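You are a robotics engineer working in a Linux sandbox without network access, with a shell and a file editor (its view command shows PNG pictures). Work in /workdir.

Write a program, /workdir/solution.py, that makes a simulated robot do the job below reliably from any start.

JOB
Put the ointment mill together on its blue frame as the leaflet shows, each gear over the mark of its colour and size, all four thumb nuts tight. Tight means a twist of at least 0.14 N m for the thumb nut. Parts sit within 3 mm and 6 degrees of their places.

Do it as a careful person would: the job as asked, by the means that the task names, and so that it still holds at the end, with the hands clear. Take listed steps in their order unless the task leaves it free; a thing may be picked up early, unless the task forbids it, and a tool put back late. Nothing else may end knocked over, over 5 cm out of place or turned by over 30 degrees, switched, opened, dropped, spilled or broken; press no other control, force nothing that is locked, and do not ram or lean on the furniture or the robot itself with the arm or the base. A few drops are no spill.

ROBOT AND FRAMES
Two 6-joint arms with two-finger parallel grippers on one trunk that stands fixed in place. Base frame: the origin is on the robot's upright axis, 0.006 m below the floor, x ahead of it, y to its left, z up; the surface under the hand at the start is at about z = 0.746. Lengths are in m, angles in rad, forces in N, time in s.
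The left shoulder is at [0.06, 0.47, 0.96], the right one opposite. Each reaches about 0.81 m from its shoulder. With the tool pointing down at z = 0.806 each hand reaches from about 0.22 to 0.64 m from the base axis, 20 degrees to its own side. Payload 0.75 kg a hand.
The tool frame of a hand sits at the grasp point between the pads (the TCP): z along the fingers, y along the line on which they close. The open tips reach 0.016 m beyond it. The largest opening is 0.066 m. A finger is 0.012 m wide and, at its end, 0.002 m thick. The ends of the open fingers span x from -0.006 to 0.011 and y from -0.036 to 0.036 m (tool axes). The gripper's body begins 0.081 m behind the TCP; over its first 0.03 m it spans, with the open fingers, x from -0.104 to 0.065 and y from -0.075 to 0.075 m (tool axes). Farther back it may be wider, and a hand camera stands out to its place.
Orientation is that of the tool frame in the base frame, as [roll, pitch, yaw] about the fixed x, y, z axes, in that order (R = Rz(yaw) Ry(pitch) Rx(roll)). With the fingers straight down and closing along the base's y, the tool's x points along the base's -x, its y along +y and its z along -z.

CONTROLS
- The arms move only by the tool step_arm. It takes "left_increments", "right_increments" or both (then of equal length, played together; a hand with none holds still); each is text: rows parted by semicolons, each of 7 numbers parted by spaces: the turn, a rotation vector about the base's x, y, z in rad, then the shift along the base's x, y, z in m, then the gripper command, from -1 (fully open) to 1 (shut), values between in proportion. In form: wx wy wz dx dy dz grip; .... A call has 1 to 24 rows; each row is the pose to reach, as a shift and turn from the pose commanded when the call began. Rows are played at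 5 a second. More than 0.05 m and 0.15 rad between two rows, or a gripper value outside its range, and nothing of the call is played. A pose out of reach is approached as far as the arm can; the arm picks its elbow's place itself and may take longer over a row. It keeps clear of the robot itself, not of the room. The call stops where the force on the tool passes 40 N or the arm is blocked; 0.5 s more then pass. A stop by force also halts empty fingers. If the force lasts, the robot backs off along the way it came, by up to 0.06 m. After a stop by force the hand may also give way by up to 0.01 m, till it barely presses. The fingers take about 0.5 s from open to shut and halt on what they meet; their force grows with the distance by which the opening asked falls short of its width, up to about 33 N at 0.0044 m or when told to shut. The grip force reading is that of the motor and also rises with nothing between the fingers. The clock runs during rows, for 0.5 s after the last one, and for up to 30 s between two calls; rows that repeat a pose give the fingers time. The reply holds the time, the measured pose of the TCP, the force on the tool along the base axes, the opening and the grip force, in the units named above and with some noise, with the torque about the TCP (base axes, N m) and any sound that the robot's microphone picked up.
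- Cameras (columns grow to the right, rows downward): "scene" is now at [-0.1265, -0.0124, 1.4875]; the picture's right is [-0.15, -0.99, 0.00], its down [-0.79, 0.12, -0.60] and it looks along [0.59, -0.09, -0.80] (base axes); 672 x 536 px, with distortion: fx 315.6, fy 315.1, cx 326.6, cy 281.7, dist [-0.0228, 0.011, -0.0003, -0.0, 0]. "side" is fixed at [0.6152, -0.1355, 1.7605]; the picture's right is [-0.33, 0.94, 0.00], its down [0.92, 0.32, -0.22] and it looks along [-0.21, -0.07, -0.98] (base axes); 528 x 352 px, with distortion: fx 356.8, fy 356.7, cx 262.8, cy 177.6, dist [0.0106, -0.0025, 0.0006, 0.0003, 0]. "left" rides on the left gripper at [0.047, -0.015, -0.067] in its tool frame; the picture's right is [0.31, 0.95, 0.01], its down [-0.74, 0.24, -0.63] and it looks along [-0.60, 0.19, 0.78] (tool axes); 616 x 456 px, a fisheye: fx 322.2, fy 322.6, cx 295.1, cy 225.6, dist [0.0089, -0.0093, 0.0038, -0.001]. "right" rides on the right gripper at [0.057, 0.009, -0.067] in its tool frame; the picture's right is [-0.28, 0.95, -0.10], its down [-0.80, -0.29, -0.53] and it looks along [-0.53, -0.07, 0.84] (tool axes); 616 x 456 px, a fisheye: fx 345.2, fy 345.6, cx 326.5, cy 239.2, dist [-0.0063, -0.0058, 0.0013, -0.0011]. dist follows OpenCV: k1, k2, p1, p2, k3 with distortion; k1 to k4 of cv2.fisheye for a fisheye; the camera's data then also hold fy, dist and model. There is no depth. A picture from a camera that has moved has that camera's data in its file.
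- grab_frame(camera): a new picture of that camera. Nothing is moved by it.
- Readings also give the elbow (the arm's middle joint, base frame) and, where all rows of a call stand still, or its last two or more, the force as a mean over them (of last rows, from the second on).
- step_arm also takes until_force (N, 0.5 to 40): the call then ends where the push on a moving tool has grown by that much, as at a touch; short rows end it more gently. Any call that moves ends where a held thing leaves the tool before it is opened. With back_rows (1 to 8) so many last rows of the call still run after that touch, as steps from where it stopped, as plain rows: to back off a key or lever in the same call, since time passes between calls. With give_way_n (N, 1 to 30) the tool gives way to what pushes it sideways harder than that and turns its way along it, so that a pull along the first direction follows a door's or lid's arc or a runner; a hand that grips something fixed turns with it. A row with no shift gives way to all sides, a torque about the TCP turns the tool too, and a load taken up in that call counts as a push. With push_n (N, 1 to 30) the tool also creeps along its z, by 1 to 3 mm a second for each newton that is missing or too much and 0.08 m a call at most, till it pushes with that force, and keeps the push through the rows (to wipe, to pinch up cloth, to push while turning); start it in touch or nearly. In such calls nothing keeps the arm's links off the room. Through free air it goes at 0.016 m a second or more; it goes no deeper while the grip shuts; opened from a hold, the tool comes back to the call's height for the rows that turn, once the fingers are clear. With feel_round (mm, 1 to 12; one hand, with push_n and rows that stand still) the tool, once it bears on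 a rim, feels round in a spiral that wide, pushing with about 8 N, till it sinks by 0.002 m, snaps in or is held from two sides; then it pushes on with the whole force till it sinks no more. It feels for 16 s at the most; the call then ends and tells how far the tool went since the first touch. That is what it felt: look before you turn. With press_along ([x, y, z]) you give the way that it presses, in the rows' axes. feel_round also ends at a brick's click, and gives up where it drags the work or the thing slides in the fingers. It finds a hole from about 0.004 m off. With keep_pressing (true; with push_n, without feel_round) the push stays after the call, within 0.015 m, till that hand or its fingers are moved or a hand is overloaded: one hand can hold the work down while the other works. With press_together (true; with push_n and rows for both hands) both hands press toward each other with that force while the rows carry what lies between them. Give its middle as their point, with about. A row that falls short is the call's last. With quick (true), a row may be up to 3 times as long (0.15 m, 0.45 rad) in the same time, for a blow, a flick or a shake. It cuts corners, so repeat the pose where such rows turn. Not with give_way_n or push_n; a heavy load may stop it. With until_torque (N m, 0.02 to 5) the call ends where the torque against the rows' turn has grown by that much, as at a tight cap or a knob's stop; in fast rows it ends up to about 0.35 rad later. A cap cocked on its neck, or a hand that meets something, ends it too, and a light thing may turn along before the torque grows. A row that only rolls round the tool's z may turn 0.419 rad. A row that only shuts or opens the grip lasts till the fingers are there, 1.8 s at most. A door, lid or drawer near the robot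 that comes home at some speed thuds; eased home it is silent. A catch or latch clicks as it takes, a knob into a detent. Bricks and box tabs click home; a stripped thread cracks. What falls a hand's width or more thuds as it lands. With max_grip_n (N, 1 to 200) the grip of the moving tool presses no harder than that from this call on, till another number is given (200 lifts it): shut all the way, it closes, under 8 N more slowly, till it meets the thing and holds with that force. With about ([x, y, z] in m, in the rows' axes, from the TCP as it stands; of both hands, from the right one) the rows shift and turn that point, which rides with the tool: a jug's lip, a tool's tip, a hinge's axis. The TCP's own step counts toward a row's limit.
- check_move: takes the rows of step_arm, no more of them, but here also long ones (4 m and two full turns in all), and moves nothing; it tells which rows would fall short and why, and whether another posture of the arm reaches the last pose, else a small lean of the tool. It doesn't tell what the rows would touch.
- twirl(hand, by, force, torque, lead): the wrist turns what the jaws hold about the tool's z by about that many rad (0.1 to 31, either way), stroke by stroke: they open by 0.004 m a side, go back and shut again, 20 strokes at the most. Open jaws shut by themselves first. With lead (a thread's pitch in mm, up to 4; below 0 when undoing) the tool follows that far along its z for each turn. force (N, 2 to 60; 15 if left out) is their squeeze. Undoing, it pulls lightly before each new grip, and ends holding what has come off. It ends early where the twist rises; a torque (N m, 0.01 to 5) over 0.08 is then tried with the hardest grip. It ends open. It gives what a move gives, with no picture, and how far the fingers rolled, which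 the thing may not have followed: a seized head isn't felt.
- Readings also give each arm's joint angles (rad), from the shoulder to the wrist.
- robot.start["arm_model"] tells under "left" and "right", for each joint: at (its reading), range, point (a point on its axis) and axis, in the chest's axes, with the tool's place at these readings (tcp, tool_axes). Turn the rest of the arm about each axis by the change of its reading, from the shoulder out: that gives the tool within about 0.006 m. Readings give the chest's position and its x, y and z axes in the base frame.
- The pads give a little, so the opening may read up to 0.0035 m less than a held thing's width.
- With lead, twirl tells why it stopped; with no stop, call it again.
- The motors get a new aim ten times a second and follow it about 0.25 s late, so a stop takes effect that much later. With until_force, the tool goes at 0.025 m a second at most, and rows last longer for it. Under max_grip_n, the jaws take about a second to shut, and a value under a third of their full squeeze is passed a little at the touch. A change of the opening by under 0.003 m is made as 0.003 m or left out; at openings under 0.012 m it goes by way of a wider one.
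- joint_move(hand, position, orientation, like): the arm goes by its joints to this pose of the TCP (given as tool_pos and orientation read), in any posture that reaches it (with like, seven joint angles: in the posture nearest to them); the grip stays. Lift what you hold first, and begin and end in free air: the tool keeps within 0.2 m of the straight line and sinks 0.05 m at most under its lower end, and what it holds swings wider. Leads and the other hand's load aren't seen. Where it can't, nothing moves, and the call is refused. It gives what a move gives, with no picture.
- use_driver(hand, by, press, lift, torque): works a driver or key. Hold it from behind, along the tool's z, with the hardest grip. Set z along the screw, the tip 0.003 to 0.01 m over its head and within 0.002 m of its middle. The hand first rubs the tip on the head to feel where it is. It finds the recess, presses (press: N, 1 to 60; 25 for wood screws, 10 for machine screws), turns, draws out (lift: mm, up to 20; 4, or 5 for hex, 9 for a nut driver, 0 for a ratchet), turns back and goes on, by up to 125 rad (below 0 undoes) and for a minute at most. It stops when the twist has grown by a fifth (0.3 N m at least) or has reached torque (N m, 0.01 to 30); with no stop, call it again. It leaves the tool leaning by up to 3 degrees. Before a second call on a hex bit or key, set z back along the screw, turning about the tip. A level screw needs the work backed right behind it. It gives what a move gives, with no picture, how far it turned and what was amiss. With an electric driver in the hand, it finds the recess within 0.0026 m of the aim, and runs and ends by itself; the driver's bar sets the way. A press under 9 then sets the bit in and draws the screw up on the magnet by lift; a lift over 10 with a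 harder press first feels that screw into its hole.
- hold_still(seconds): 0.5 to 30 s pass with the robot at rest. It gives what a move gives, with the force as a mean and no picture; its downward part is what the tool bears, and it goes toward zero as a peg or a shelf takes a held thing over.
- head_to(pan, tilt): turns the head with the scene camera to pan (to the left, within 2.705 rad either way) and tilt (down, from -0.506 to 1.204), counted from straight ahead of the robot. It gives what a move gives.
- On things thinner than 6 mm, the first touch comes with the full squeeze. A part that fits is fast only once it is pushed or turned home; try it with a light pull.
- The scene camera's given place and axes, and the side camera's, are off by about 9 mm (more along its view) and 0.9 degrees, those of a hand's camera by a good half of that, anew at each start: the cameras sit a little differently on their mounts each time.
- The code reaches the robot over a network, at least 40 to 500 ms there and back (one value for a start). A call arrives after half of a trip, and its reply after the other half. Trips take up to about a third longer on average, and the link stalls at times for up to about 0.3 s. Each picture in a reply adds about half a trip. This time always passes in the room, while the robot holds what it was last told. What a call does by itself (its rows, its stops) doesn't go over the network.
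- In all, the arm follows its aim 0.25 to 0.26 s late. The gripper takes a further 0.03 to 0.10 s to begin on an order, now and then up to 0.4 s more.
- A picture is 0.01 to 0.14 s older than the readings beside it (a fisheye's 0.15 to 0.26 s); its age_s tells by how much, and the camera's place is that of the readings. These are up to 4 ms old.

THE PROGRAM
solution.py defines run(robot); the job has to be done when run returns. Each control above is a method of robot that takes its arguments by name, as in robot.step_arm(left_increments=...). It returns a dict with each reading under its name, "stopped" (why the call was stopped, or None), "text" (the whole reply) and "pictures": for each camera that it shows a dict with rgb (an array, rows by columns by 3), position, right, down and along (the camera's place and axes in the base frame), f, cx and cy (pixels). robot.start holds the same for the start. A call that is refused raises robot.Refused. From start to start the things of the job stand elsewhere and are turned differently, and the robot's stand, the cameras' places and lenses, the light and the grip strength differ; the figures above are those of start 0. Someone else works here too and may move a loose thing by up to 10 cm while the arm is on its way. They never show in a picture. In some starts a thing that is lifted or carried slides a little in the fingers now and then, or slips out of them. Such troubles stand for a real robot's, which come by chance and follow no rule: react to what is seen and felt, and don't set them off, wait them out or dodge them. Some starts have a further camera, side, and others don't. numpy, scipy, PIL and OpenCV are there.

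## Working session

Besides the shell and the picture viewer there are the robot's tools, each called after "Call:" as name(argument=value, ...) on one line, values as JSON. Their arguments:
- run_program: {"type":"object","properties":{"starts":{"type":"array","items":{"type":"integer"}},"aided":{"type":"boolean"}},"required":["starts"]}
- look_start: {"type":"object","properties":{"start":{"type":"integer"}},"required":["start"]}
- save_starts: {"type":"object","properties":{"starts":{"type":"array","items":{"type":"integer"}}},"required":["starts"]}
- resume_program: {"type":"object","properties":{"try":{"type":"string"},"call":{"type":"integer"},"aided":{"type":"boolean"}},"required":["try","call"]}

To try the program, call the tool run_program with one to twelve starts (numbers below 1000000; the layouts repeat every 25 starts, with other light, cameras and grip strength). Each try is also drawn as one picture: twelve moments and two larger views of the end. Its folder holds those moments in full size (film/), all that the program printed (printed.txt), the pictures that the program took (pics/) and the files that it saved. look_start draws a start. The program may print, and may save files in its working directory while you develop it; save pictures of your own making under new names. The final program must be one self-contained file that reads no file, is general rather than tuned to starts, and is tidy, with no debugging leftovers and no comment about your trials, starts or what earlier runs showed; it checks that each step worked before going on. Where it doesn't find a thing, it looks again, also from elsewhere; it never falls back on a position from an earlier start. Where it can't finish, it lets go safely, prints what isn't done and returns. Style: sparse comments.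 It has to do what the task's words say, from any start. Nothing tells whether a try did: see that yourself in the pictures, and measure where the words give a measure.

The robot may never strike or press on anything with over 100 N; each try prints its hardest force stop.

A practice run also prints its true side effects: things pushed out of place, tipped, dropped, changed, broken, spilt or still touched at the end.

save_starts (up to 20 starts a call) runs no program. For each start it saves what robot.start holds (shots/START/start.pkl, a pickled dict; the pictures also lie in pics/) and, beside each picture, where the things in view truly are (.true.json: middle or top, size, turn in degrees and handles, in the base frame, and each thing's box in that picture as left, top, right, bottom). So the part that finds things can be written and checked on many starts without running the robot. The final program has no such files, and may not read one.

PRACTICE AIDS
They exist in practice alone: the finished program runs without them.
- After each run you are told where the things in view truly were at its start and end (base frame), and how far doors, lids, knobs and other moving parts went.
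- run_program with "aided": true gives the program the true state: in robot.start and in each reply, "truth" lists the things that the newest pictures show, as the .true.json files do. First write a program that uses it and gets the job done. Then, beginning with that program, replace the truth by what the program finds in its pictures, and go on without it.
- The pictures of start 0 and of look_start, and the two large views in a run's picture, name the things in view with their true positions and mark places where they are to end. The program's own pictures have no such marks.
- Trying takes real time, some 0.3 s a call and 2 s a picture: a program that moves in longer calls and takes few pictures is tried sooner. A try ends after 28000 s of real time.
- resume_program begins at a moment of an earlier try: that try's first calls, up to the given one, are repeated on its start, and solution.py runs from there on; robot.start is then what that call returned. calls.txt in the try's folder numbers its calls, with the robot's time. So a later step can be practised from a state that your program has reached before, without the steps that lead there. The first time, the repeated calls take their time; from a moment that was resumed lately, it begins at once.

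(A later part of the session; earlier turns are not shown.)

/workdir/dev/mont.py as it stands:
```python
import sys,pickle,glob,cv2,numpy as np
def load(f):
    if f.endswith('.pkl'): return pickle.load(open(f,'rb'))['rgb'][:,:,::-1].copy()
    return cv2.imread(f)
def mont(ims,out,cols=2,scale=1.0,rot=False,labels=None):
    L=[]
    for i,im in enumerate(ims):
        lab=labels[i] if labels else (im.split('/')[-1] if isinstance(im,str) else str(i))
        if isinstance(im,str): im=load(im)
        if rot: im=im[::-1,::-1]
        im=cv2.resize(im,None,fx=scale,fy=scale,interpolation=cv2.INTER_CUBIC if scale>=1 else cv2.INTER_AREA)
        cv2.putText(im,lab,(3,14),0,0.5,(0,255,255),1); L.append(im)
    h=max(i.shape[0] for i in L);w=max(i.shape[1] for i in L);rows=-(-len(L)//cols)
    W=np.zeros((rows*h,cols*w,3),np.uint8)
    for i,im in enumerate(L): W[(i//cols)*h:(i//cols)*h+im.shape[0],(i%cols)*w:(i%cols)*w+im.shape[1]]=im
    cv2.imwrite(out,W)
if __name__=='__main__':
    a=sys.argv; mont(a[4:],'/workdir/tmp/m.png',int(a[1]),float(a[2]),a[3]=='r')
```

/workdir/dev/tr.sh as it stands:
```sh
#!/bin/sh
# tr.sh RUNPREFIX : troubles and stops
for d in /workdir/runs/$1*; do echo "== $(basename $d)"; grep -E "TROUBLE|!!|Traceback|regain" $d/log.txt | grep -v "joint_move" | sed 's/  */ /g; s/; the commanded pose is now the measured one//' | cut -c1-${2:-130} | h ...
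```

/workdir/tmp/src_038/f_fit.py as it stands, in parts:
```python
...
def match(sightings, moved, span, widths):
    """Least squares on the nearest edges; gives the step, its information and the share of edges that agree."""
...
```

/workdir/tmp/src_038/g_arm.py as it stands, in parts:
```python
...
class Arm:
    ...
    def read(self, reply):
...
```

Call:
run_program(starts=[266,268,269,270,271,272,273,274])

```text
start 266: the program ran to its end; ended at 1878 s after 1218 calls; force stops 0; side effects: none; picture: runs/038_start266/film.png
truly, at the start (base frame, m): mill frame middle [0.503, -0.112, 0.805], turned -101.0 degrees; drive roller middle [0.673, 0.057, 0.778], turned -115.0 degrees; feed roller middle [0.567, 0.114, 0.778], turned -115.0 degrees; outlet roller middle [0.616, 0.075, 0.78], turned -115.0 degrees; clamp bar middle [0.577, -0.255, 0.75], turned -98.0 degrees; gear guard middle [0.605, -0.379, 0.798], turned -84.0 degrees; clamp bar middle [0.554, -0.327, 0.75], turned -87.0 degrees; gear guard middle [0.619, -0.442, 0.798], turned 89.0 degrees; hopper middle [0.414, -0.378, 0.76], turned -111.0 degrees; outlet chute middle [0.421, -0.257, 0.775], turned -17.0 degrees; catch pot middle [0.407, 0.111, 0.755], turned -68.0 degrees; thumb nut middle [0.433, 0.226, 0.747], turned -164.0 degrees; thumb nut middle [0.49, 0.205, 0.747], turned 175.0 degrees; thumb nut middle [0.417, 0.05, 0.747], turned -171.0 degrees; thumb nut middle [0.484, 0.091, 0.747], turned -136.0 degrees
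truly, at the end (base frame, m): mill frame middle [0.31, -0.092, 0.805], turned -92.0 degrees; drive roller middle [0.341, -0.094, 0.823], turned -92.0 degrees; feed roller middle [0.376, -0.087, 0.822], turned -92.0 degrees; outlet roller middle [0.304, -0.098, 0.825], turned -92.0 degrees; clamp bar middle [0.338, -0.152, 0.858], turned -92.0 degrees; gear guard middle [0.338, -0.177, 0.81], turned -92.0 degrees; clamp bar middle [0.342, -0.032, 0.858], turned -92.0 degrees; gear guard middle [0.343, -0.009, 0.81], turned 88.0 degrees; hopper middle [0.358, -0.092, 0.863], turned -91.0 degrees; outlet chute middle [0.263, -0.09, 0.787], turned -92.0 degrees; catch pot middle [0.226, -0.09, 0.767], turned 161.0 degrees; thumb nut middle [0.406, -0.155, 0.868], turned 36.0 degrees; thumb nut middle [0.272, -0.151, 0.868], turned -85.0 degrees; thumb nut middle [0.409, -0.035, 0.868], turned -166.0 degrees; thumb nut middle [0.275, -0.031, 0.868], turned -100.0 degrees; epidermis block middle [0.375, -0.504, 0.748], turned -88.0 degrees
The mill is together and its four thumb nuts are tight.
calls 1218 wall 2688 cpu 213 MB 525

start 268: the program ran to its end; ended at 2557 s after 1441 calls; force stops 0; side effects: none; picture: runs/038_start268/film.png
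truly, at the start (base frame, m): mill frame middle [0.506, -0.061, 0.802], turned -84.0 degrees; drive roller middle [0.629, 0.16, 0.776], turned -103.0 degrees; feed roller middle [0.515, 0.193, 0.776], turned -103.0 degrees; outlet roller middle [0.569, 0.166, 0.778], turned -103.0 degrees; clamp bar middle [0.597, -0.192, 0.748], turned -71.0 degrees; gear guard middle [0.572, -0.306, 0.796], turned -84.0 degrees; clamp bar middle [0.58, -0.255, 0.748], turned -88.0 degrees; gear guard middle [0.647, -0.364, 0.796], turned 97.0 degrees; hopper middle [0.352, -0.345, 0.758], turned -105.0 degrees; outlet chute middle [0.324, -0.169, 0.773], turned -6.0 degrees; catch pot middle [0.417, 0.111, 0.753], turned -68.0 degrees; thumb nut middle [0.317, 0.238, 0.745], turned 164.0 degrees; thumb nut middle [0.445, 0.259, 0.745], turned -161.0 degrees; thumb nut middle [0.298, 0.049, 0.745], turned -160.0 degrees; thumb nut middle [0.367, 0.16, 0.745], turned 156.0 degrees; roller cradle middle [0.571, 0.173, 0.752], turned -103.0 degrees
truly, at the end (base frame, m): mill frame middle [0.306, -0.09, 0.802], turned -89.0 degrees; drive roller middle [0.335, -0.091, 0.82], turned -89.0 degrees; feed roller middle [0.371, -0.082, 0.819], turned -89.0 degrees; outlet roller middle [0.301, -0.096, 0.822], turned -89.0 degrees; clamp bar middle [0.337, -0.148, 0.855], turned -89.0 degrees; gear guard middle [0.335, -0.006, 0.807], turned 91.0 degrees; clamp bar middle [0.335, -0.03, 0.855], turned -90.0 degrees; gear guard middle [0.337, -0.172, 0.807], turned -89.0 degrees; hopper middle [0.352, -0.345, 0.758], turned -105.0 degrees; outlet chute middle [0.259, -0.09, 0.784], turned -90.0 degrees; catch pot middle [0.222, -0.091, 0.765], turned 162.0 degrees; thumb nut middle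 [0.27, -0.149, 0.864], turned 151.0 degrees; thumb nut middle [0.402, -0.148, 0.864], turned -160.0 degrees; thumb nut middle [0.401, -0.03, 0.864], turned 99.0 degrees; thumb nut middle [0.218, -0.086, 0.765], turned -174.0 degrees; epidermis block middle [0.459, -0.424, 0.746], turned -144.0 degrees
Giving up: a thumb nut is not to be found.
Not done: fit the thumb nut, fit the hopper.
calls 1441 wall 3390 cpu 577 MB 1126

start 269: the program ran to its end; ended at 1782 s after 1260 calls; force stops 0; side effects: none; picture: runs/038_start269/film.png
truly, at the start (base frame, m): mill frame middle [0.491, -0.111, 0.803], turned -87.0 degrees; drive roller middle [0.641, 0.099, 0.777], turned -101.0 degrees; feed roller middle [0.522, 0.13, 0.776], turned -101.0 degrees; outlet roller middle [0.579, 0.104, 0.779], turned -101.0 degrees; clamp bar middle [0.599, -0.272, 0.747], turned -100.0 degrees; gear guard middle [0.613, -0.371, 0.797], turned -94.0 degrees; clamp bar middle [0.562, -0.329, 0.747], turned -90.0 degrees; gear guard middle [0.601, -0.448, 0.797], turned 74.0 degrees; hopper middle [0.415, -0.386, 0.758], turned -111.0 degrees; outlet chute middle [0.381, -0.286, 0.773], turned 8.0 degrees; catch pot middle [0.291, -0.086, 0.753], turned -90.0 degrees; thumb nut middle [0.343, 0.078, 0.745], turned 132.0 degrees; thumb nut middle [0.386, 0.194, 0.745], turned 160.0 degrees; thumb nut middle [0.294, 0.129, 0.745], turned 159.0 degrees; thumb nut middle [0.439, 0.057, 0.745], turned -167.0 degrees; roller cradle middle [0.581, 0.111, 0.751], turned -101.0 degrees
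truly, at the end (base frame, m): mill frame middle [0.307, -0.093, 0.803], turned -89.0 degrees; drive roller middle [0.338, -0.094, 0.822], turned -89.0 degrees; feed roller middle [0.375, -0.084, 0.822], turned -89.0 degrees; outlet roller middle [0.302, -0.1, 0.824], turned -89.0 degrees; clamp bar middle [0.339, -0.154, 0.859], turned -89.0 degrees; gear guard middle [0.34, -0.179, 0.809], turned -89.0 degrees; clamp bar middle [0.338, -0.03, 0.859], turned -89.0 degrees; gear guard middle [0.337, -0.006, 0.809], turned 91.0 degrees; hopper middle [0.356, -0.092, 0.863], turned -89.0 degrees; outlet chute middle [0.259, -0.093, 0.785], turned -88.0 degrees; catch pot middle [0.221, -0.093, 0.765], turned 41.0 degrees; thumb nut middle [0.406, -0.03, 0.869], turned 68.0 degrees; thumb nut middle [0.27, -0.155, 0.869], turned -162.0 degrees; thumb nut middle [0.408, -0.153, 0.869], turned 22.0 degrees; thumb nut middle [0.269, -0.032, 0.869], turned 88.0 degrees; epidermis block middle [0.415, -0.506, 0.746], turned -82.0 degrees
The mill is together and its four thumb nuts are tight.
calls 1260 wall 2647 cpu 248 MB 515

start 270: the program ran to its end; ended at 1978 s after 1232 calls; force stops 0; side effects: none; picture: runs/038_start270/film.png
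truly, at the start (base frame, m): mill frame middle [0.524, -0.063, 0.804], turned -86.0 degrees; drive roller middle [0.661, 0.157, 0.778], turned -82.0 degrees; feed roller middle [0.543, 0.147, 0.778], turned -82.0 degrees; outlet roller middle [0.603, 0.141, 0.78], turned -82.0 degrees; clamp bar middle [0.585, -0.23, 0.75], turned -79.0 degrees; gear guard middle [0.584, -0.351, 0.798], turned -77.0 degrees; clamp bar middle [0.586, -0.281, 0.75], turned -67.0 degrees; gear guard middle [0.639, -0.392, 0.798], turned 92.0 degrees; hopper middle [0.316, -0.203, 0.76], turned -73.0 degrees; outlet chute middle [0.455, -0.222, 0.775], turned -13.0 degrees; catch pot middle [0.33, 0.017, 0.756], turned -85.0 degrees; thumb nut middle [0.357, 0.194, 0.748], turned -178.0 degrees; thumb nut middle [0.444, 0.227, 0.748], turned -163.0 degrees; thumb nut middle [0.337, 0.091, 0.748], turned -168.0 degrees; thumb nut middle [0.421, 0.139, 0.748], turned 172.0 degrees; roller cradle middle [0.602, 0.148, 0.754], turned -82.0 degrees
truly, at the end (base frame, m): mill frame middle [0.303, -0.041, 0.804], turned -88.0 degrees; drive roller middle [0.333, -0.041, 0.822], turned -88.0 degrees; feed roller middle [0.368, -0.031, 0.822], turned -88.0 degrees; outlet roller middle [0.298, -0.049, 0.824], turned -88.0 degrees; clamp bar middle [0.336, -0.099, 0.857], turned -88.0 degrees; gear guard middle [0.336, -0.123, 0.809], turned -88.0 degrees; clamp bar middle [0.331, 0.02, 0.857], turned -88.0 degrees; gear guard middle [0.33, 0.042, 0.809], turned 92.0 degrees; hopper middle [0.351, -0.038, 0.861], turned -88.0 degrees; outlet chute middle [0.257, -0.043, 0.787], turned -88.0 degrees; catch pot middle [0.22, -0.045, 0.767], turned 148.0 degrees; thumb nut middle [0.401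, -0.097, 0.867], turned -1.0 degrees; thumb nut middle [0.265, 0.016, 0.867], turned -174.0 degrees; thumb nut middle [0.269, -0.102, 0.867], turned -149.0 degrees; thumb nut middle [0.396, 0.021, 0.867], turned -175.0 degrees; epidermis block middle [0.424, -0.442, 0.749], turned -111.0 degrees
The mill is together and its four thumb nuts are tight.
calls 1232 wall 2891 cpu 218 MB 511

start 271: the program ran to its end; ended at 1908 s after 1157 calls; force stops 0; side effects: none; picture: runs/038_start271/film.png
truly, at the start (base frame, m): mill frame middle [0.488, -0.035, 0.803], turned -96.0 degrees; drive roller middle [0.609, 0.159, 0.778], turned -97.0 degrees; feed roller middle [0.494, 0.179, 0.777], turned -97.0 degrees; outlet roller middle [0.55, 0.158, 0.779], turned -97.0 degrees; clamp bar middle [0.528, -0.198, 0.75], turned -75.0 degrees; gear guard middle [0.569, -0.288, 0.797], turned -84.0 degrees; clamp bar middle [0.536, -0.25, 0.75], turned -81.0 degrees; gear guard middle [0.509, -0.354, 0.797], turned 106.0 degrees; hopper middle [0.377, -0.279, 0.76], turned -88.0 degrees; outlet chute middle [0.303, -0.048, 0.774], turned 21.0 degrees; catch pot middle [0.318, 0.061, 0.755], turned -106.0 degrees; thumb nut middle [0.347, 0.245, 0.747], turned 144.0 degrees; thumb nut middle [0.351, 0.195, 0.747], turned 169.0 degrees; thumb nut middle [0.305, 0.176, 0.747], turned 162.0 degrees; thumb nut middle [0.409, 0.155, 0.747], turned -174.0 degrees; epidermis block middle [0.36, -0.421, 0.748], turned -51.0 degrees
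truly, at the end (base frame, m): mill frame middle [0.302, -0.035, 0.803], turned -89.0 degrees; drive roller middle [0.332, -0.036, 0.821], turned -89.0 degrees; feed roller middle [0.367, -0.027, 0.821], turned -89.0 degrees; outlet roller middle [0.297, -0.042, 0.823], turned -89.0 degrees; clamp bar middle [0.331, 0.025, 0.856], turned -89.0 degrees; gear guard middle [0.333, -0.117, 0.808], turned -89.0 degrees; clamp bar middle [0.332, -0.093, 0.856], turned -89.0 degrees; gear guard middle [0.331, 0.047, 0.808], turned 91.0 degrees; hopper middle [0.35, -0.033, 0.86], turned -90.0 degrees; outlet chute middle [0.256, -0.035, 0.786], turned -90.0 degrees; catch pot middle [0.22, -0.037, 0.766], turned 130.0 degrees; thumb nut middle [0.397, -0.093, 0.865], turned -86.0 degrees; thumb nut middle [0.267, -0.094, 0.865], turned 59.0 degrees; thumb nut middle [0.266, 0.023, 0.865], turned 93.0 degrees; thumb nut middle [0.396, 0.025, 0.865], turned 108.0 degrees; epidermis block middle [0.36, -0.421, 0.748], turned -51.0 degrees
The mill is together and its four thumb nuts are tight.
calls 1157 wall 2816 cpu 228 MB 522

start 272: the program ran to its end; ended at 1868 s after 1151 calls; force stops 0; side effects: none; picture: runs/038_start272/film.png
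truly, at the start (base frame, m): mill frame middle [0.471, -0.08, 0.809], turned -90.0 degrees; drive roller middle [0.65, 0.142, 0.784], turned -101.0 degrees; feed roller middle [0.537, 0.171, 0.784], turned -101.0 degrees; outlet roller middle [0.591, 0.146, 0.786], turned -101.0 degrees; clamp bar middle [0.59, -0.246, 0.757], turned -83.0 degrees; gear guard middle [0.556, -0.365, 0.803], turned -92.0 degrees; clamp bar middle [0.552, -0.309, 0.757], turned -91.0 degrees; gear guard middle [0.587, -0.415, 0.803], turned 79.0 degrees; hopper middle [0.387, -0.363, 0.766], turned -118.0 degrees; outlet chute middle [0.411, -0.24, 0.781], turned -17.0 degrees; catch pot middle [0.386, 0.079, 0.762], turned -90.0 degrees; thumb nut middle [0.349, 0.198, 0.754], turned 157.0 degrees; thumb nut middle [0.436, 0.218, 0.754], turned 169.0 degrees; thumb nut middle [0.44, 0.121, 0.754], turned -161.0 degrees; thumb nut middle [0.401, 0.184, 0.754], turned 158.0 degrees; roller cradle middle [0.593, 0.153, 0.76], turned -101.0 degrees
truly, at the end (base frame, m): mill frame middle [0.308, -0.09, 0.809], turned -90.0 degrees; drive roller middle [0.336, -0.09, 0.827], turned -90.0 degrees; feed roller middle [0.371, -0.082, 0.827], turned -90.0 degrees; outlet roller middle [0.302, -0.097, 0.829], turned -90.0 degrees; clamp bar middle [0.337, -0.146, 0.861], turned -90.0 degrees; gear guard middle [0.337, -0.17, 0.814], turned -90.0 degrees; clamp bar middle [0.336, -0.031, 0.861], turned -90.0 degrees; gear guard middle [0.337, -0.009, 0.814], turned 90.0 degrees; hopper middle [0.354, -0.088, 0.865], turned -90.0 degrees; outlet chute middle [0.262, -0.09, 0.792], turned -90.0 degrees; catch pot middle [0.226, -0.089, 0.773], turned 120.0 degrees; thumb nut middle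 [0.401, -0.147, 0.87], turned 64.0 degrees; thumb nut middle [0.272, -0.032, 0.87], turned -95.0 degrees; thumb nut middle [0.4, -0.031, 0.87], turned -53.0 degrees; thumb nut middle [0.272, -0.147, 0.87], turned 42.0 degrees; epidermis block middle [0.382, -0.492, 0.757], turned -127.0 degrees
The mill is together and its four thumb nuts are tight.
calls 1151 wall 2725 cpu 219 MB 526

start 273: the program ran to its end; ended at 1970 s after 1160 calls; force stops 0; side effects: none; picture: runs/038_start273/film.png
truly, at the start (base frame, m): mill frame middle [0.528, 0.018, 0.796], turned -97.0 degrees; drive roller middle [0.655, 0.235, 0.77], turned -96.0 degrees; feed roller middle [0.54, 0.253, 0.77], turned -95.0 degrees; outlet roller middle [0.596, 0.233, 0.772], turned -95.0 degrees; clamp bar middle [0.581, -0.139, 0.742], turned -99.0 degrees; gear guard middle [0.621, -0.243, 0.789], turned -105.0 degrees; clamp bar middle [0.59, -0.189, 0.742], turned -103.0 degrees; gear guard middle [0.572, -0.32, 0.789], turned 77.0 degrees; hopper middle [0.307, -0.224, 0.752], turned -96.0 degrees; outlet chute middle [0.417, -0.13, 0.767], turned -11.0 degrees; catch pot middle [0.375, 0.067, 0.748], turned -97.0 degrees; thumb nut middle [0.459, 0.193, 0.74], turned 173.0 degrees; thumb nut middle [0.375, 0.198, 0.74], turned 151.0 degrees; thumb nut middle [0.33, 0.156, 0.74], turned 166.0 degrees; thumb nut middle [0.486, 0.261, 0.74], turned -135.0 degrees; epidermis block middle [0.42, -0.367, 0.741], turned -84.0 degrees
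truly, at the end (base frame, m): mill frame middle [0.328, 0.0, 0.796], turned -86.0 degrees; drive roller middle [0.356, 0.001, 0.813], turned -86.0 degrees; feed roller middle [0.391, 0.013, 0.813], turned -86.0 degrees; outlet roller middle [0.323, -0.009, 0.815], turned -86.0 degrees; clamp bar middle [0.353, 0.061, 0.848], turned -86.0 degrees; gear guard middle [0.363, -0.079, 0.801], turned -86.0 degrees; clamp bar middle [0.362, -0.056, 0.848], turned -86.0 degrees; gear guard middle [0.351, 0.083, 0.801], turned 94.0 degrees; hopper middle [0.375, 0.005, 0.852], turned -85.0 degrees; outlet chute middle [0.282, -0.004, 0.778], turned -86.0 degrees; catch pot middle [0.246, -0.007, 0.759], turned 137.0 degrees; thumb nut middle [0.417, 0.065, 0.857], turned 6.0 degrees; thumb nut middle [0.296, -0.061, 0.857], turned -30.0 degrees; thumb nut middle [0.287, 0.055, 0.857], turned -96.0 degrees; thumb nut middle [0.426, -0.051, 0.857], turned -157.0 degrees; fat block middle [0.413, -0.474, 0.748], turned -89.0 degrees
The mill is together and its four thumb nuts are tight.
calls 1160 wall 2794 cpu 224 MB 515

start 274: the program ran to its end; ended at 2418 s after 1437 calls; force stops 0; side effects: none; picture: runs/038_start274/film.png
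truly, at the start (base frame, m): mill frame middle [0.52, -0.096, 0.794], turned -95.0 degrees; drive roller middle [0.687, 0.115, 0.768], turned -94.0 degrees; feed roller middle [0.569, 0.13, 0.768], turned -94.0 degrees; outlet roller middle [0.628, 0.112, 0.77], turned -94.0 degrees; clamp bar middle [0.582, -0.271, 0.74], turned -98.0 degrees; gear guard middle [0.527, -0.373, 0.788], turned -94.0 degrees; clamp bar middle [0.481, -0.32, 0.74], turned -79.0 degrees; gear guard middle [0.614, -0.421, 0.788], turned 107.0 degrees; hopper middle [0.323, -0.264, 0.75], turned -63.0 degrees; outlet chute middle [0.332, -0.123, 0.765], turned -12.0 degrees; catch pot middle [0.326, 0.025, 0.745], turned -107.0 degrees; thumb nut middle [0.408, 0.1, 0.738], turned -169.0 degrees; thumb nut middle [0.348, 0.169, 0.738], turned -160.0 degrees; thumb nut middle [0.32, 0.09, 0.738], turned 145.0 degrees; thumb nut middle [0.448, 0.116, 0.738], turned 162.0 degrees; roller cradle middle [0.628, 0.119, 0.744], turned -94.0 degrees
truly, at the end (base frame, m): mill frame middle [0.301, -0.072, 0.794], turned -91.0 degrees; drive roller middle [0.33, -0.073, 0.813], turned -91.0 degrees; feed roller middle [0.366, -0.065, 0.812], turned -91.0 degrees; outlet roller middle [0.295, -0.081, 0.814], turned -91.0 degrees; clamp bar middle [0.331, -0.013, 0.848], turned -91.0 degrees; gear guard middle [0.332, 0.01, 0.8], turned 89.0 degrees; clamp bar middle [0.33, -0.132, 0.848], turned -91.0 degrees; gear guard middle [0.33, -0.156, 0.8], turned -91.0 degrees; hopper middle [0.349, -0.072, 0.852], turned 89.0 degrees; outlet chute middle [0.254, -0.071, 0.777], turned -91.0 degrees; catch pot middle [0.218, -0.072, 0.757], turned 123.0 degrees; thumb nut middle [0.398, -0.014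, 0.857], turned 26.0 degrees; thumb nut middle [0.396, -0.133, 0.857], turned -148.0 degrees; thumb nut middle [0.264, -0.131, 0.857], turned 15.0 degrees; thumb nut middle [0.265, -0.012, 0.857], turned -16.0 degrees; epidermis block middle [0.383, -0.496, 0.739], turned -56.0 degrees
The mill is together and its four thumb nuts are tight.
calls 1437 wall 3450 cpu 627 MB 573
```

```bash
cd /workdir; dev/tr.sh 038 120 12
```

```text
== 038_start266
== 038_start268
 976 1437 TROUBLE fit_in the thumb nut is not where it was
 976 1437 regain thumb nut
== 038_start269
 637 875 !! step_arm stopped in row 5 (right hand): the held thing left the tool
 637 875 TROUBLE travel the clamp bar is not where it was
 639 878 regain clamp bar
== 038_start270
== 038_start271
== 038_start272
== 038_start273
== 038_start274
 502 703 !! step_arm stopped in row 1 (right hand): the held thing left the tool
 507 722 TROUBLE travel the guard is not where it was
 509 729 regain guard
```

```bash
cd /workdir && awk '$1>=945 && $1<=977' runs/038_start268/log.txt | sed 's/  */ /g' | cut -c1-170 | head -50; ls runs/038_start268/ov | awk -F_ '$1>=955 && $1<=1010' | tr '\n' ' '; grep -n "NUT" src/c_models.py; grep -n "def holding" -B2 -A8 src/g_arm.py
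```

```text
 945 1395 =set_grip left 0.00 23.50
 948 1398 =track thumb nut 0.00 ['0.61/48'] moved [ 0. 0. -0. -0. -0. -0.] 
 948 1398 =track thumb nut 0.55 ['0.62/48'] moved [-0. -0.6 -0.5 -3. -1.4 0.7] 
 948 1398 fit_in thumb nut (62,-38,130.8000,0)
 950 1408 =travel left [ 267.3 -140.2 900.8]@117 [-2. 7.3 11.4 0.5 0.3 -0. ]
 950 1408 =vantage right [ 306.7 -253.9 936.9]@152
 951 1412 =travel right [ 306.7 -253.9 936.9]@152 [-2.2 -2.2 3.4 0.7 -2. 2. ]
 954 1414 =follow_mill True ['0.80/1573'] [-1.3 -2.1 0.1 -0.2 0. -0.1] [-0.9 -0.8 -0.5 -0. 0. 0. ] 
 954 1414 =track thumb nut 0.68 ['0.72/110'] moved [-0.1 -0.2 -0.1 -0.8 -0.3 -0.1] 
 954 1414 insert thumb nut . (left,right)
 956 1418 =settle True 2 [ 0.8 0.6 -1.1 0.4 0.3 0.1] b [ 0 -14 -24 -2 6 5] q3 0.84
 959 1419 =follow_mill True ['0.80/1420'] [-0.1 -0.2 0. -0. -0. -0. ] [ 0. -0.1 0.1 0. -0. -0. ] 
 959 1419 =track thumb nut 0.66 ['0.70/109'] moved [-0.1 0. -0.2 0.1 -0.2 0. ] 
 963 1425 =settle True 4 [-0.5 0.1 -0.5 0.6 0.3 0.1] b [ 1 -15 -23 -2 7 3] q3 0.84
 967 1429 =sink 4 [-0.5 -0.1 0.1 1.2 0.2 -0.1]
 970 1430 =follow_mill True ['0.80/1326'] [-0.3 -0.3 -0.2 0. 0. -0.1] [-0. -0.2 0. 0. -0. -0.1] 
 970 1430 =track thumb nut 0.68 ['0.71/111'] moved [ 0.1 -0.1 -0.1 1. 0.6 -0. ] 
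 970 1430 misfit thumb nut 0.59 [ 0.1 0.2 0.2 -2. -1.3 0.3]
 970 1430 release thumb nut frame [ 271.2 -148.7 862.4]@171
 972 1434 =set_grip left 37.64 37.70
 976 1437 =follow_mill True ['0.82/1591'] [-0.4 0.1 0.5 -0. 0. 0.1] [-0.1 0.1 0.2 0. -0. 0. ] 
 976 1437 =track thumb nut 0.00 ['0.37/126'] moved [-0. 0. -0. -0. -0. 0.] 
 976 1437 TROUBLE fit_in the thumb nut is not where it was
 976 1437 recover the thumb nut is not where it was
 976 1437 let_go left
 976 1437 let_go right
 976 1437 regain thumb nut
0958_left.jpg 0959_right.jpg 0969_left.jpg 0970_right.jpg 0975_left.jpg 0976_right.jpg 0981_right.jpg 0984_right.jpg 0988_right.jpg 0991_right.jpg 0994_right.jpg 0998_right.jpg 1001_right.jpg 1004_right.jpg 1007_right.jpg 1010_right.jpg 237:NUT = Kind("thumb nut", nut_shape(), round_grasps(3, 26, 14, TIP * EZ), 18, 3.2, (0, 0, 19))
240:NUT.topples([(45, 0), (90, 0), (180, 0)], *diameters(10.4, 1.5, 26, 14), all_round(EZ * 8.1, EZ, 3, 16.2, 14, 1))
258:         *[(NUT, (x, y, 130.8, 0)) for y in (100, -38) for x in (62, -62)],
258-
259-    @property
260:    def holding(self):
261-        return self.grip == 0 and max(self.width - 8 * MM, 0.25 * self.width) < self.opening < self.width + 5 * MM
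262-
263-
264-class Rig:
265-    """The robot's controls and cameras."""
266-
267-    def __init__(self, robot, belief):
268-        self.robot, self.belief, self.head, self.still = robot, belief, None, True
```

```bash
cd /workdir && d=runs/038_start268/ov; python3 dev/mont.py 3 0.7 n $d/0969_left.jpg $d/0970_right.jpg $d/0981_right.jpg $d/0975_left.jpg $d/0976_right.jpg $d/0984_right.jpg; awk '$1>=963 && $1<=976' runs/038_start268/moves.txt | sed 's/  */ /g' | cut -c1-230
```

```text
963 step_arm l [ 261.9 -145. 892. ] F[-2.7 9.3 -2.9] tz-0.07 q6 -2.85 o22.8/33 d[ 0. 0.6 5.4 0.4 0.3 -0.1 1000. ]
964 step_arm l [ 261.8 -145.2 886.8] F[-2.7 8.6 1.8] tz0.05 q6 -2.85 o23.1/33 d[ 12.9 1.6 0.2 0.1 -0. -12.6 1000. ]
965 step_arm l [ 261.9 -145.4 886.7] F[-6.4 21.3 4.2] tz-0.03 q6 -2.84 o22.8/33 d[ 2.6 -0.2 1.5 0.3 -0.2 -2.9 1000. ]
966 step_arm l [ 261.8 -145.4 886.7] F[-4.4 10.2 5.9] tz0.03 q6 -2.84 o22.8/33 d[ 2.7 -3.2 -2.5 0.2 -0.1 -1. 1000. ]
967 step_arm l [ 261.9 -145.4 886.6] F[-7.7 24. 6.2] tz-0.07 q6 -2.84 o22.8/33 d[ 0.5 0.1 3.3 0.2 -0.1 -1. 1000. ]
968 hold_still 
971 step_arm l [ 261.9 -145.6 888.6] F[-5.3 15.8 -1.5] tz-0.03 q6 -2.84 o22.8/33 d[ -9.6 3.4 -0.9 -1.4 -0.4 12.2 1000. ]
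972 step_arm l [ 263.2 -146.3 890.1] F[-1.5 8.3 0.4] tz-0.02 q6 -2.83 o37.7/0 d[ 0. 0. 0. 0. 0. 0. -140.7]
973 step_arm l [ 263.2 -145.1 922.9] F[ 2.5 -7.4 -6. ] tz-0.01 q6 -2.85 o37.7/0 d[ -13.2 -6.7 4.4 0.7 1.6 51.9 -140.7]
974 hold_still 
```

View /workdir/tmp/m.png

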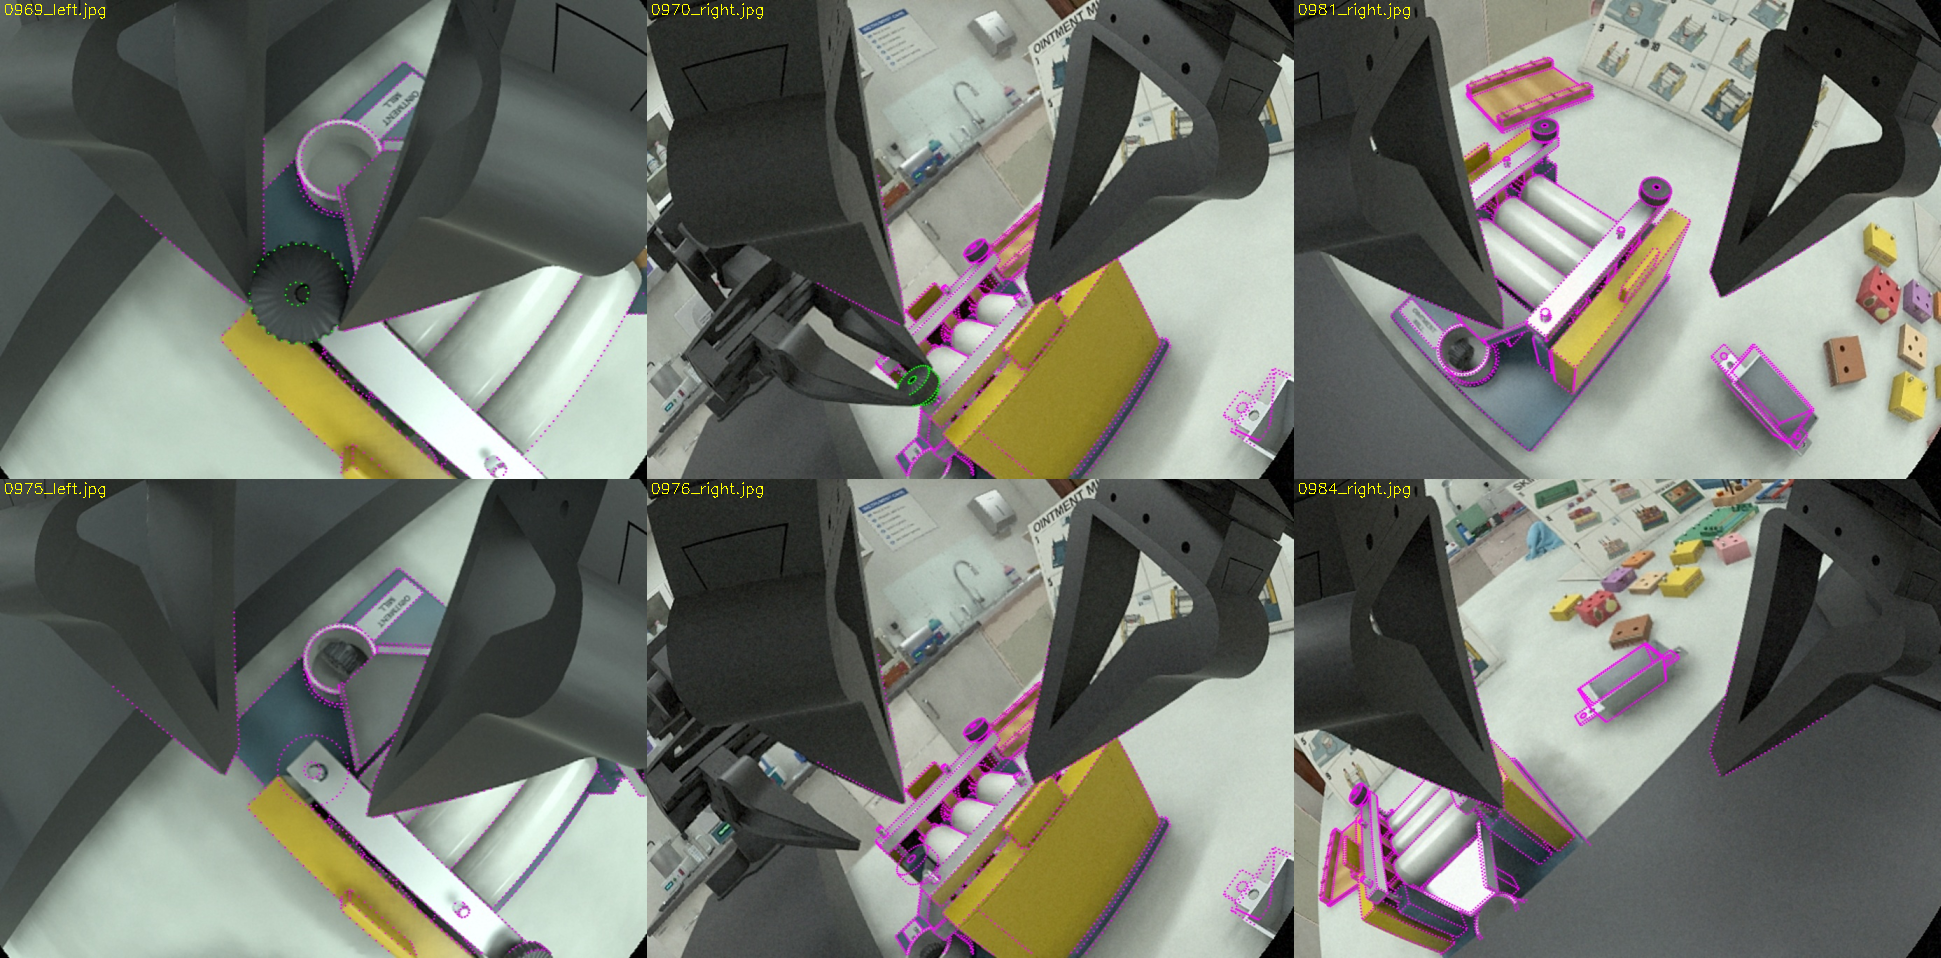

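```bash
cd /workdir && sed -n 118,258p src/g_arm.py; cat dev/rise.py | head -30
```

```text
        """The fingers, the palm and the forearm as they stand now."""
        hand = Node(self.hand.parent, self.hand.offset)
        return [*(Body("finger", FINGERS[side], hand, pose(EY * side * self.opening / 2)) for side in (-1, 1)),
                Body("palm", PALM, hand, np.eye(4)), Body("forearm", LINK, None, links(self.shoulder, self.q)[3])]

    def footing(self):
        errors = self.errors.value
        return shifted(turned(np.eye(4), np.r_[errors[13:], 0], self.shoulder), errors[10:13])

    def pose_at(self, q):
        return Posture(self, q).T @ self.hand.offset.value

    @property
    def aimed(self):
        return self.pose_at(self.aim)

    def solve(self, T, bend=LOWEST[2]):
        errors = self.errors.value[:10]
        true = joints_for(self.shoulder, inv(self.footing()) @ T @ inv(self.hand.offset.value), bend + errors[2])
        return wrap(true - Posture.bending(true - Posture.bending(true) @ errors) @ errors)

    def give(self, T):
        """How far a newton moves the hand up or down at this pose."""
        return norm(T[:2, 3] - self.shoulder[:2]) ** 2 / STIFFNESS

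    def sag(self, T):
        """How far the rising hand trails its aim."""
        return (DRAG + (self.load.kind.weight if self.load else 0)) * self.give(T) + 2 * MM

    @staticmethod
    def room(q):
        """How far the joints are from their limits."""
        return min((q - LOWEST).min(), (HIGHEST - q).min())

    def rows(self, postures):
        """The text for step_arm that leads through these joint postures."""
        start, turn, rows = links(self.shoulder, self.aim)[-1], np.zeros(3), []
        for q in postures:
            step = gap(links(self.shoulder, q)[-1], start)
            turn = min(step[3:], step[3:] - 2 * np.pi * unit(step[3:]), key=lambda vector: norm(vector - turn))
            rows.append(" ".join(f"{x:.5f}" for x in np.r_[turn, step[:3], 1 - 2 * self.grip / WIDEST]))
        return ";".join(rows)

    def moved(self, postures, stopped):
        """Each joint trails its aim by a bias, and by as much of its play as the move has taken up."""
        for q in postures:
            self.aim, self.taken_up = q, np.clip(self.taken_up + q - self.aim, -PLAY, PLAY)
        if stopped:
            self.aim, self.adrift = self.q, True
        else:
            self.bias = self.aim - self.q - self.taken_up

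    def follow(self, waypoints, pace=0.04):
        """Goes through the postures at `pace` metres a row; false where the move was stopped."""
        postures, shares = [self.aim], np.linspace(0, 1, 13)
        for q in np.clip(waypoints, LOWEST - 0.02, HIGHEST + 0.02):
            way = postures[-1] + shares[:, None] * (q - postures[-1])
            poses = [links(self.shoulder, between)[-1] for between in way]
            steps = np.array([gap(B, A) for A, B in zip(poses, poses[1:])])
            # A nearly straight elbow has to go slowly, or its friction reads as a blow.
            elbow = abs(np.diff(way[:, 1:3], axis=0)).sum(1) / (4 * pace * np.maximum(way[1:, 2], 0.55) ** 3)
            rows = np.max([norm(steps[:, :3]) / pace, norm(steps[:, 3:]) / 0.135, elbow + 1e-9], 0).cumsum()
            chosen = np.interp(np.linspace(0, rows[-1], int(rows[-1]) + 2)[1:], np.r_[0, rows], shares)
            postures += [way[0] + share * (q - way[0]) for share in chosen]
        return all(self.rig.play({self: postures[i:i + 24]}) for i in range(1, len(postures), 24))

    def roll(self, angle):
        """Turns the last joint alone, to this angle."""
        angles = np.linspace(self.aim[5], angle, int(abs(angle - self.aim[5]) / 0.405) + 2)[1:]
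        if not self.rig.play({self: [np.r_[self.aim[:5], a] for a in angles]}):
            raise Trouble(f"the {self.name} hand was stopped while it turned")

    def anchor(self):
        """At first, and after a stop of either arm, the commanded pose is known only roughly; this sets it anew."""
        T, before = links(self.shoulder, self.aim)[-1], self.q
        with contextlib.suppress(Trouble):
            self.rig.call("joint_move", hand=self.name, position=T[:3, 3].tolist(), like=self.angles.tolist(),
                          orientation=Rotation.from_matrix(T[:3, :3]).as_euler("xyz").tolist())
            self.adrift, self.taken_up = False, np.clip(self.taken_up + 3 * (self.q - before), -PLAY, PLAY)
            self.moved([], False)

    def way(self, shift, turn=(0, 0, 0), about=None, pace=0.012):
        """Postures that move the aim along a straight line."""
        start = self.aimed
        end = shifted(turned(start, turn, start[:3, 3] if about is None else about), shift)
        return [self.solve(T) for T in line(start, end, pace)]

    def way_out(self, T):
        """The steepest way up from around a standing part; from a toppled one, the way along the fingers."""
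        return -T[:3, 2] if self.endwise else unit(EZ - T[2, 1] * T[:3, 1])

    def glide(self, shift, pace=0.01):
        return self.follow(self.way(shift, pace=pace))

    def rise(self, shift):
        """A straight move upward, aimed ahead by as much as the rising joints trail."""
        trail = RISING + RISING_LOADED * (self.load.kind.weight if self.load else 0)
        return self.follow([self.solve(T) + trail for T in line(self.hand.T, shifted(self.hand.T, shift), 0.009)], 0.012)

    def steer(self, step, about):
        """A small move. Each joint that turns adds scatter, so only those turn that are worth it."""
        slopes = CARE[:, None] * np.linalg.solve(twist_matrix(pose(about)), self.hand.parent.joint_twists())
        wanted = slopes @ wrap(self.solve(shifted(turned(self.hand.T, step[3:], about), step[:3])) - self.q)
        changes = np.linalg.pinv(slopes * JOINT_SETS[:, None]) @ wanted * JOINT_SETS
        costs = norm(changes @ slopes.T - wanted) ** 2 + JOINT_SETS @ (0.55 * SCATTER * norm(slopes.T)) ** 2
        change = changes[np.argmin(costs + 1e-4 * norm(changes) ** 2)]
        goal, bias, taken_up = self.q + change, self.bias, np.sign(change) * PLAY
        free = self.follow([self.q + bias + 0.7 * taken_up, goal + bias + taken_up], 0.02)
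        if free:
            self.bias, self.taken_up = bias + 0.4 * (goal - self.q), taken_up
        return free

    def settle(self, rider, target, within, tries=7):
        """Steers a pose that rides on the hand to the target."""
        bias = self.bias
        for _ in range(tries):
            error = gap(target, rider.T)
            if (norm(error[:2]) < within and abs(error[2]) < within + 0.9 * MM
                    and norm(error[3:5]) < within / 0.06 + 0.012 and abs(error[5]) < within / 0.06):
                return True
            if not self.steer(error, rider.T[:3, 3]) or abs(self.bias - bias)[[0, 1, 2, 4]].max() > 0.04:
                self.bias = bias
                raise Trouble(f"the {self.name} hand can't get to its place")
        return False

    def ease(self):
        """In free air the aim can lie no farther from the readings than friction allows."""
        step = gap(self.aimed, self.hand.T)
        if norm(step[:2]) > 0.02 or not -0.01 < step[2] < self.sag(self.hand.T) + 0.016 or norm(step[3:]) > 0.09:
            self.aim, self.adrift = self.solve(shifted(self.hand.T, EZ * 6 * MM)), True
            self.anchor()
            return False
        return True

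    def relax(self):
        self.steer(np.zeros(6), self.hand.T[:3, 3])

        self.grip = opening
        self.rig.play({self: [self.aim] * 2})

import re,glob,sys,numpy as np
np.set_printoptions(precision=1,suppress=True,linewidth=200)
R={}; G=[]
for d in sorted(sum((glob.glob('/workdir/runs/'+a+'*') for a in sys.argv[1:]),[])):
    log=open(d+'/log.txt').read().split('\n'); M={int(l.split()[0]):l for l in open(d+'/moves.txt')}
    z=lambda n: np.array(re.search(r'\[(.*?)\]',M[n])[1].split(),float)
    on=False
    for l in log:
        if ' screw_down' in l and 'TROUB' not in l: on=True; k=0; n0=int(l.split()[0])
        elif on and '=set_grip' in l:
            n=int(l.split()[0])
            if ' 0.00 ' in l: a=n
            else:
                dz=z(n-1)[2]-z(a)[2]; R.setdefault(k,[]).append((dz,z(a)[2]-z(n0)[2]))
                if k==0 and dz>1.2: print(d[-12:],a,'dz %.1f'%dz,'calls before',a-n0,[z(i)[2] for i in range(n0-1,n+1)])
                k+=1
        elif on and '!!' not in l: on=False; G.append(k)
for k,v in R.items(): v=np.array(v); print(k,len(v),np.percentile(v[:,0],[0,5,50,95,100]),np.percentile(v[:,1],[0,5,50,95,100]))
print(np.bincount(G))
```

```bash
cd /workdir && cat > dev/relax.py <<'E'
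import re,glob,sys,numpy as np
np.set_printoptions(precision=1,suppress=True,linewidth=200)
R={}
for d in sorted(sum((glob.glob('/workdir/runs/'+a+'*') for a in sys.argv[1:]),[])):
    log=open(d+'/log.txt').read().split('\n'); M={int(l.split()[0]):l for l in open(d+'/moves.txt')}
    B=lambda n,i: np.array(re.findall(r'\[(.*?)\]',M[n])[i].split(),float)
    for j,l in enumerate(log):
        m=re.match(r'\s*(\d+)\s+\d+\s+release (.*?) frame',l)
        if m:
            n=int(m[1]); a=max(k for k in M if k<=n and 'step_arm' in M[k])
            if 'step_arm' not in M.get(n+2,''): continue
            p0,p1,p2=B(a,0),B(n+1,0),B(n+2,0)
            R.setdefault(m[2],[]).append((d[-12:],n,M[a].split()[2],np.r_[p1[2]-p0[2],p2[2]-p1[2],np.hypot(*(p1-p0)[:2]),np.hypot(*(p2-p1)[:2]),B(n+1,-1)[5],B(a,1)[2],B(n+1,1)[2],B(n+2,1)[2]]))
for k,v in R.items():
    a=np.array([e[3] for e in v]); print('%-14s'%k,len(a),*[np.percentile(a[:,i],[0,50,90,98,100]) for i in range(5)])
v=R['thumb nut']
for e in sorted(v,key=lambda e:-e[3][0]-e[3][1])[:14]: print(*e)
print()
for e in sorted(v,key=lambda e:e[3][0]+e[3][1])[:5]: print(*e)
E
python3 dev/relax.py 027 028 029 030 031 032 037 038; sed -n 1,30p src/g_arm.py
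```

```text
drive roller   58 [-0.4  0.   0.5  1.5  1.5] [-1.5  0.1  0.7  1.   2. ] [0.  0.1 0.4 0.7 0.8] [0.  0.6 1.4 2.1 2.3] [-0.2 13.9 16.1 19.  22.3]
feed roller    58 [-2.8  0.2  1.7  2.6  2.9] [-1.6  0.5  1.5  3.6  5.8] [0.  0.4 1.1 1.3 1.8] [0.1 1.5 3.1 3.8 4.1] [-9.7  8.8 10.9 13.3 13.8]
outlet roller  58 [-1.4  0.   1.1  1.7  1.9] [-1.4  0.1  1.3  2.6  2.7] [0.  0.2 0.9 1.4 1.5] [0.  0.8 2.1 3.1 3.3] [ 1.3  9.4 13.9 17.4 17.6]
pot            58 [-0.2  0.   1.2  2.6  3.1] [-3.3  0.   0.2  0.5  2.7] [0.  0.1 0.4 0.9 0.9] [0.  0.4 1.1 2.1 2.6] [ 8.6 12.4 14.9 16.5 17.2]
chute          58 [-0.4  0.   0.1  0.4  0.6] [-1.1  0.   0.2  0.5  0.8] [0.  0.2 0.5 0.8 1. ] [0.  0.3 0.9 1.3 1.9] [ 8.  10.9 12.3 13.3 14. ]
guard          116 [-1.1  0.1  0.5  1.1  5.4] [-2.   0.   0.2  0.6  2.7] [0.  0.2 0.5 0.9 1. ] [0.  0.3 0.9 1.2 1.7] [ 5.  10.8 15.2 16.5 18.2]
clamp bar      115 [-0.3  0.   0.3  0.9  2.4] [-1.5  0.   0.2  0.4  0.6] [0.  0.1 0.5 1.1 1.3] [0.  0.4 1.  1.5 2.7] [-1.3 11.5 14.9 16.1 18.2]
thumb nut      227 [-0.9  0.   0.2  1.4  2.7] [-7.2  0.   0.4  0.8  2.2] [0.  0.1 0.3 0.5 0.9] [0.  0.4 0.9 1.4 5. ] [-27.4  12.6  15.8  17.6  19.6]
hopper         53 [-0.5  0.   0.5  1.2  2. ] [-3.   0.   0.1  0.3  0.4] [0.  0.1 0.5 0.7 0.8] [0.  0.3 0.8 1.6 1.8] [ 0.1 11.9 14.5 16.2 16.3]
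038_start268 970 l [ 2.   1.5  0.2  1.5 12.2  6.2 -1.5  0.4]
s/037_start7 731 l [ 2.7  0.   0.4  0.  14.   4.3 -2.   1.1]
038_start268 1105 l [ 2.6  0.   0.6  0.  17.1  6.5 -2.4 -1.3]
038_start266 863 l [ 0.2  2.2  0.4  0.5 13.1  6.7 -4.7 -1.7]
029_start220 933 l [ 1.5  0.7  0.5  0.9 15.9  6.  -4.  -0.9]
030_start228 1126 l [ 1.6  0.   0.3  0.5 13.5  5.2 -1.6 -0.7]
032_start246 667 l [ 0.2  1.4  0.1  0.1 12.   5.1 -1.8 -2. ]
029_start221 902 l [ 1.2  0.2  0.9  0.3 13.7  6.9 -3.4 -1.1]
027_start209 1059 l [ 1.3  0.   0.6  0.4 15.9  7.1 -3.7 -0.6]
029_start225 987 l [ 0.8  0.5  0.1  0.8 14.4  4.7 -1.9  1.6]
s/037_start7 951 l [ 0.   1.2  0.1  0.4 12.3  6.  -1.7 -2.7]
031_start238 1061 l [ 0.4  0.7  0.2  0.9 11.3  6.9 -1.8 -2.1]
038_start266 975 l [ 0.1  0.9  0.1  1.4 13.2  6.2 -1.5 -3.3]
038_start268 742 l [ 0.2  0.7  0.1  0.9 17.2  5.9  0.8 -2.2]

028_start229 1265 l [ -0.3  -7.2   0.    5.  -27.4   3.6  15.2  11.2]
029_start222 1033 l [-0.2 -4.9  0.1  1.  11.5  5.  -0.7 -0.9]
032_start243 673 l [ 0.2 -3.5  0.1  0.7 17.6  6.6 -0.4 -1.7]
029_start223 808 l [ 0.  -2.1  0.3  0.3 12.6  4.8 -3.3 -0.1]
030_start233 912 l [ 0.  -2.   0.2  0.1 14.3  8.9 -4.3 -0.2]
# ---------------------------------------------------------------- the arms

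UPPER_ARM, FOREARM, WRIST = 0.3059, 0.3, 0.2
JOINTS = ((EZ, 0), (EY, UPPER_ARM), (EY, FOREARM), (EZ, 0), (EY, WRIST), (EZ, 0))
LOWEST = np.array([-2.0, -0.9, 0.16, -2.2, 0.1, -2.95])
HIGHEST = np.array([2.0, 1.405, 2.6, 2.2, 2.14, 2.95])
STIFFNESS, DRAG = 220, 7.5
DOWN = np.diag([-1.0, 1.0, -1.0])
WIDEST = 0.066
PLAY = np.array([2, 13, 4, 2, 1.5, 2]) / 1000
RISING, RISING_LOADED = np.array([[0, -33, -12, 0, 0, 0], [0, -1.3, -0.8, 0, 0, 0]]) / 1000
SCATTER = np.array([1, 2, 4.5, 2.2, 3.5, 2.5]) / 1000
CARE = np.array([1, 1, 0.5, 0.04, 0.04, 0.06])
JOINT_SETS = np.array(list(itertools.product((0, 1), repeat=6)))


def links(shoulder, q):
    """The pose at the end of each link."""
    poses = [pose(shoulder)]
    for (axis, length), angle in zip(JOINTS, q):
        R = rot(axis * angle)
        poses.append(poses[-1] @ pose(R[:, 2] * length, R))
    return poses


def joints_for(shoulder, T, least_bend=0.0):
    """The joint angles for a pose, or for the nearest one at that height where the arm is too short."""
    wrist = T[:3, 3] - WRIST * T[:3, 2] - shoulder
    longest = UPPER_ARM ** 2 + FOREARM ** 2 + 2 * UPPER_ARM * FOREARM * np.cos(least_bend)
    wrist[:2] = capped(wrist[:2], np.sqrt(max(longest - wrist[2] ** 2, 1e-4)))
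```

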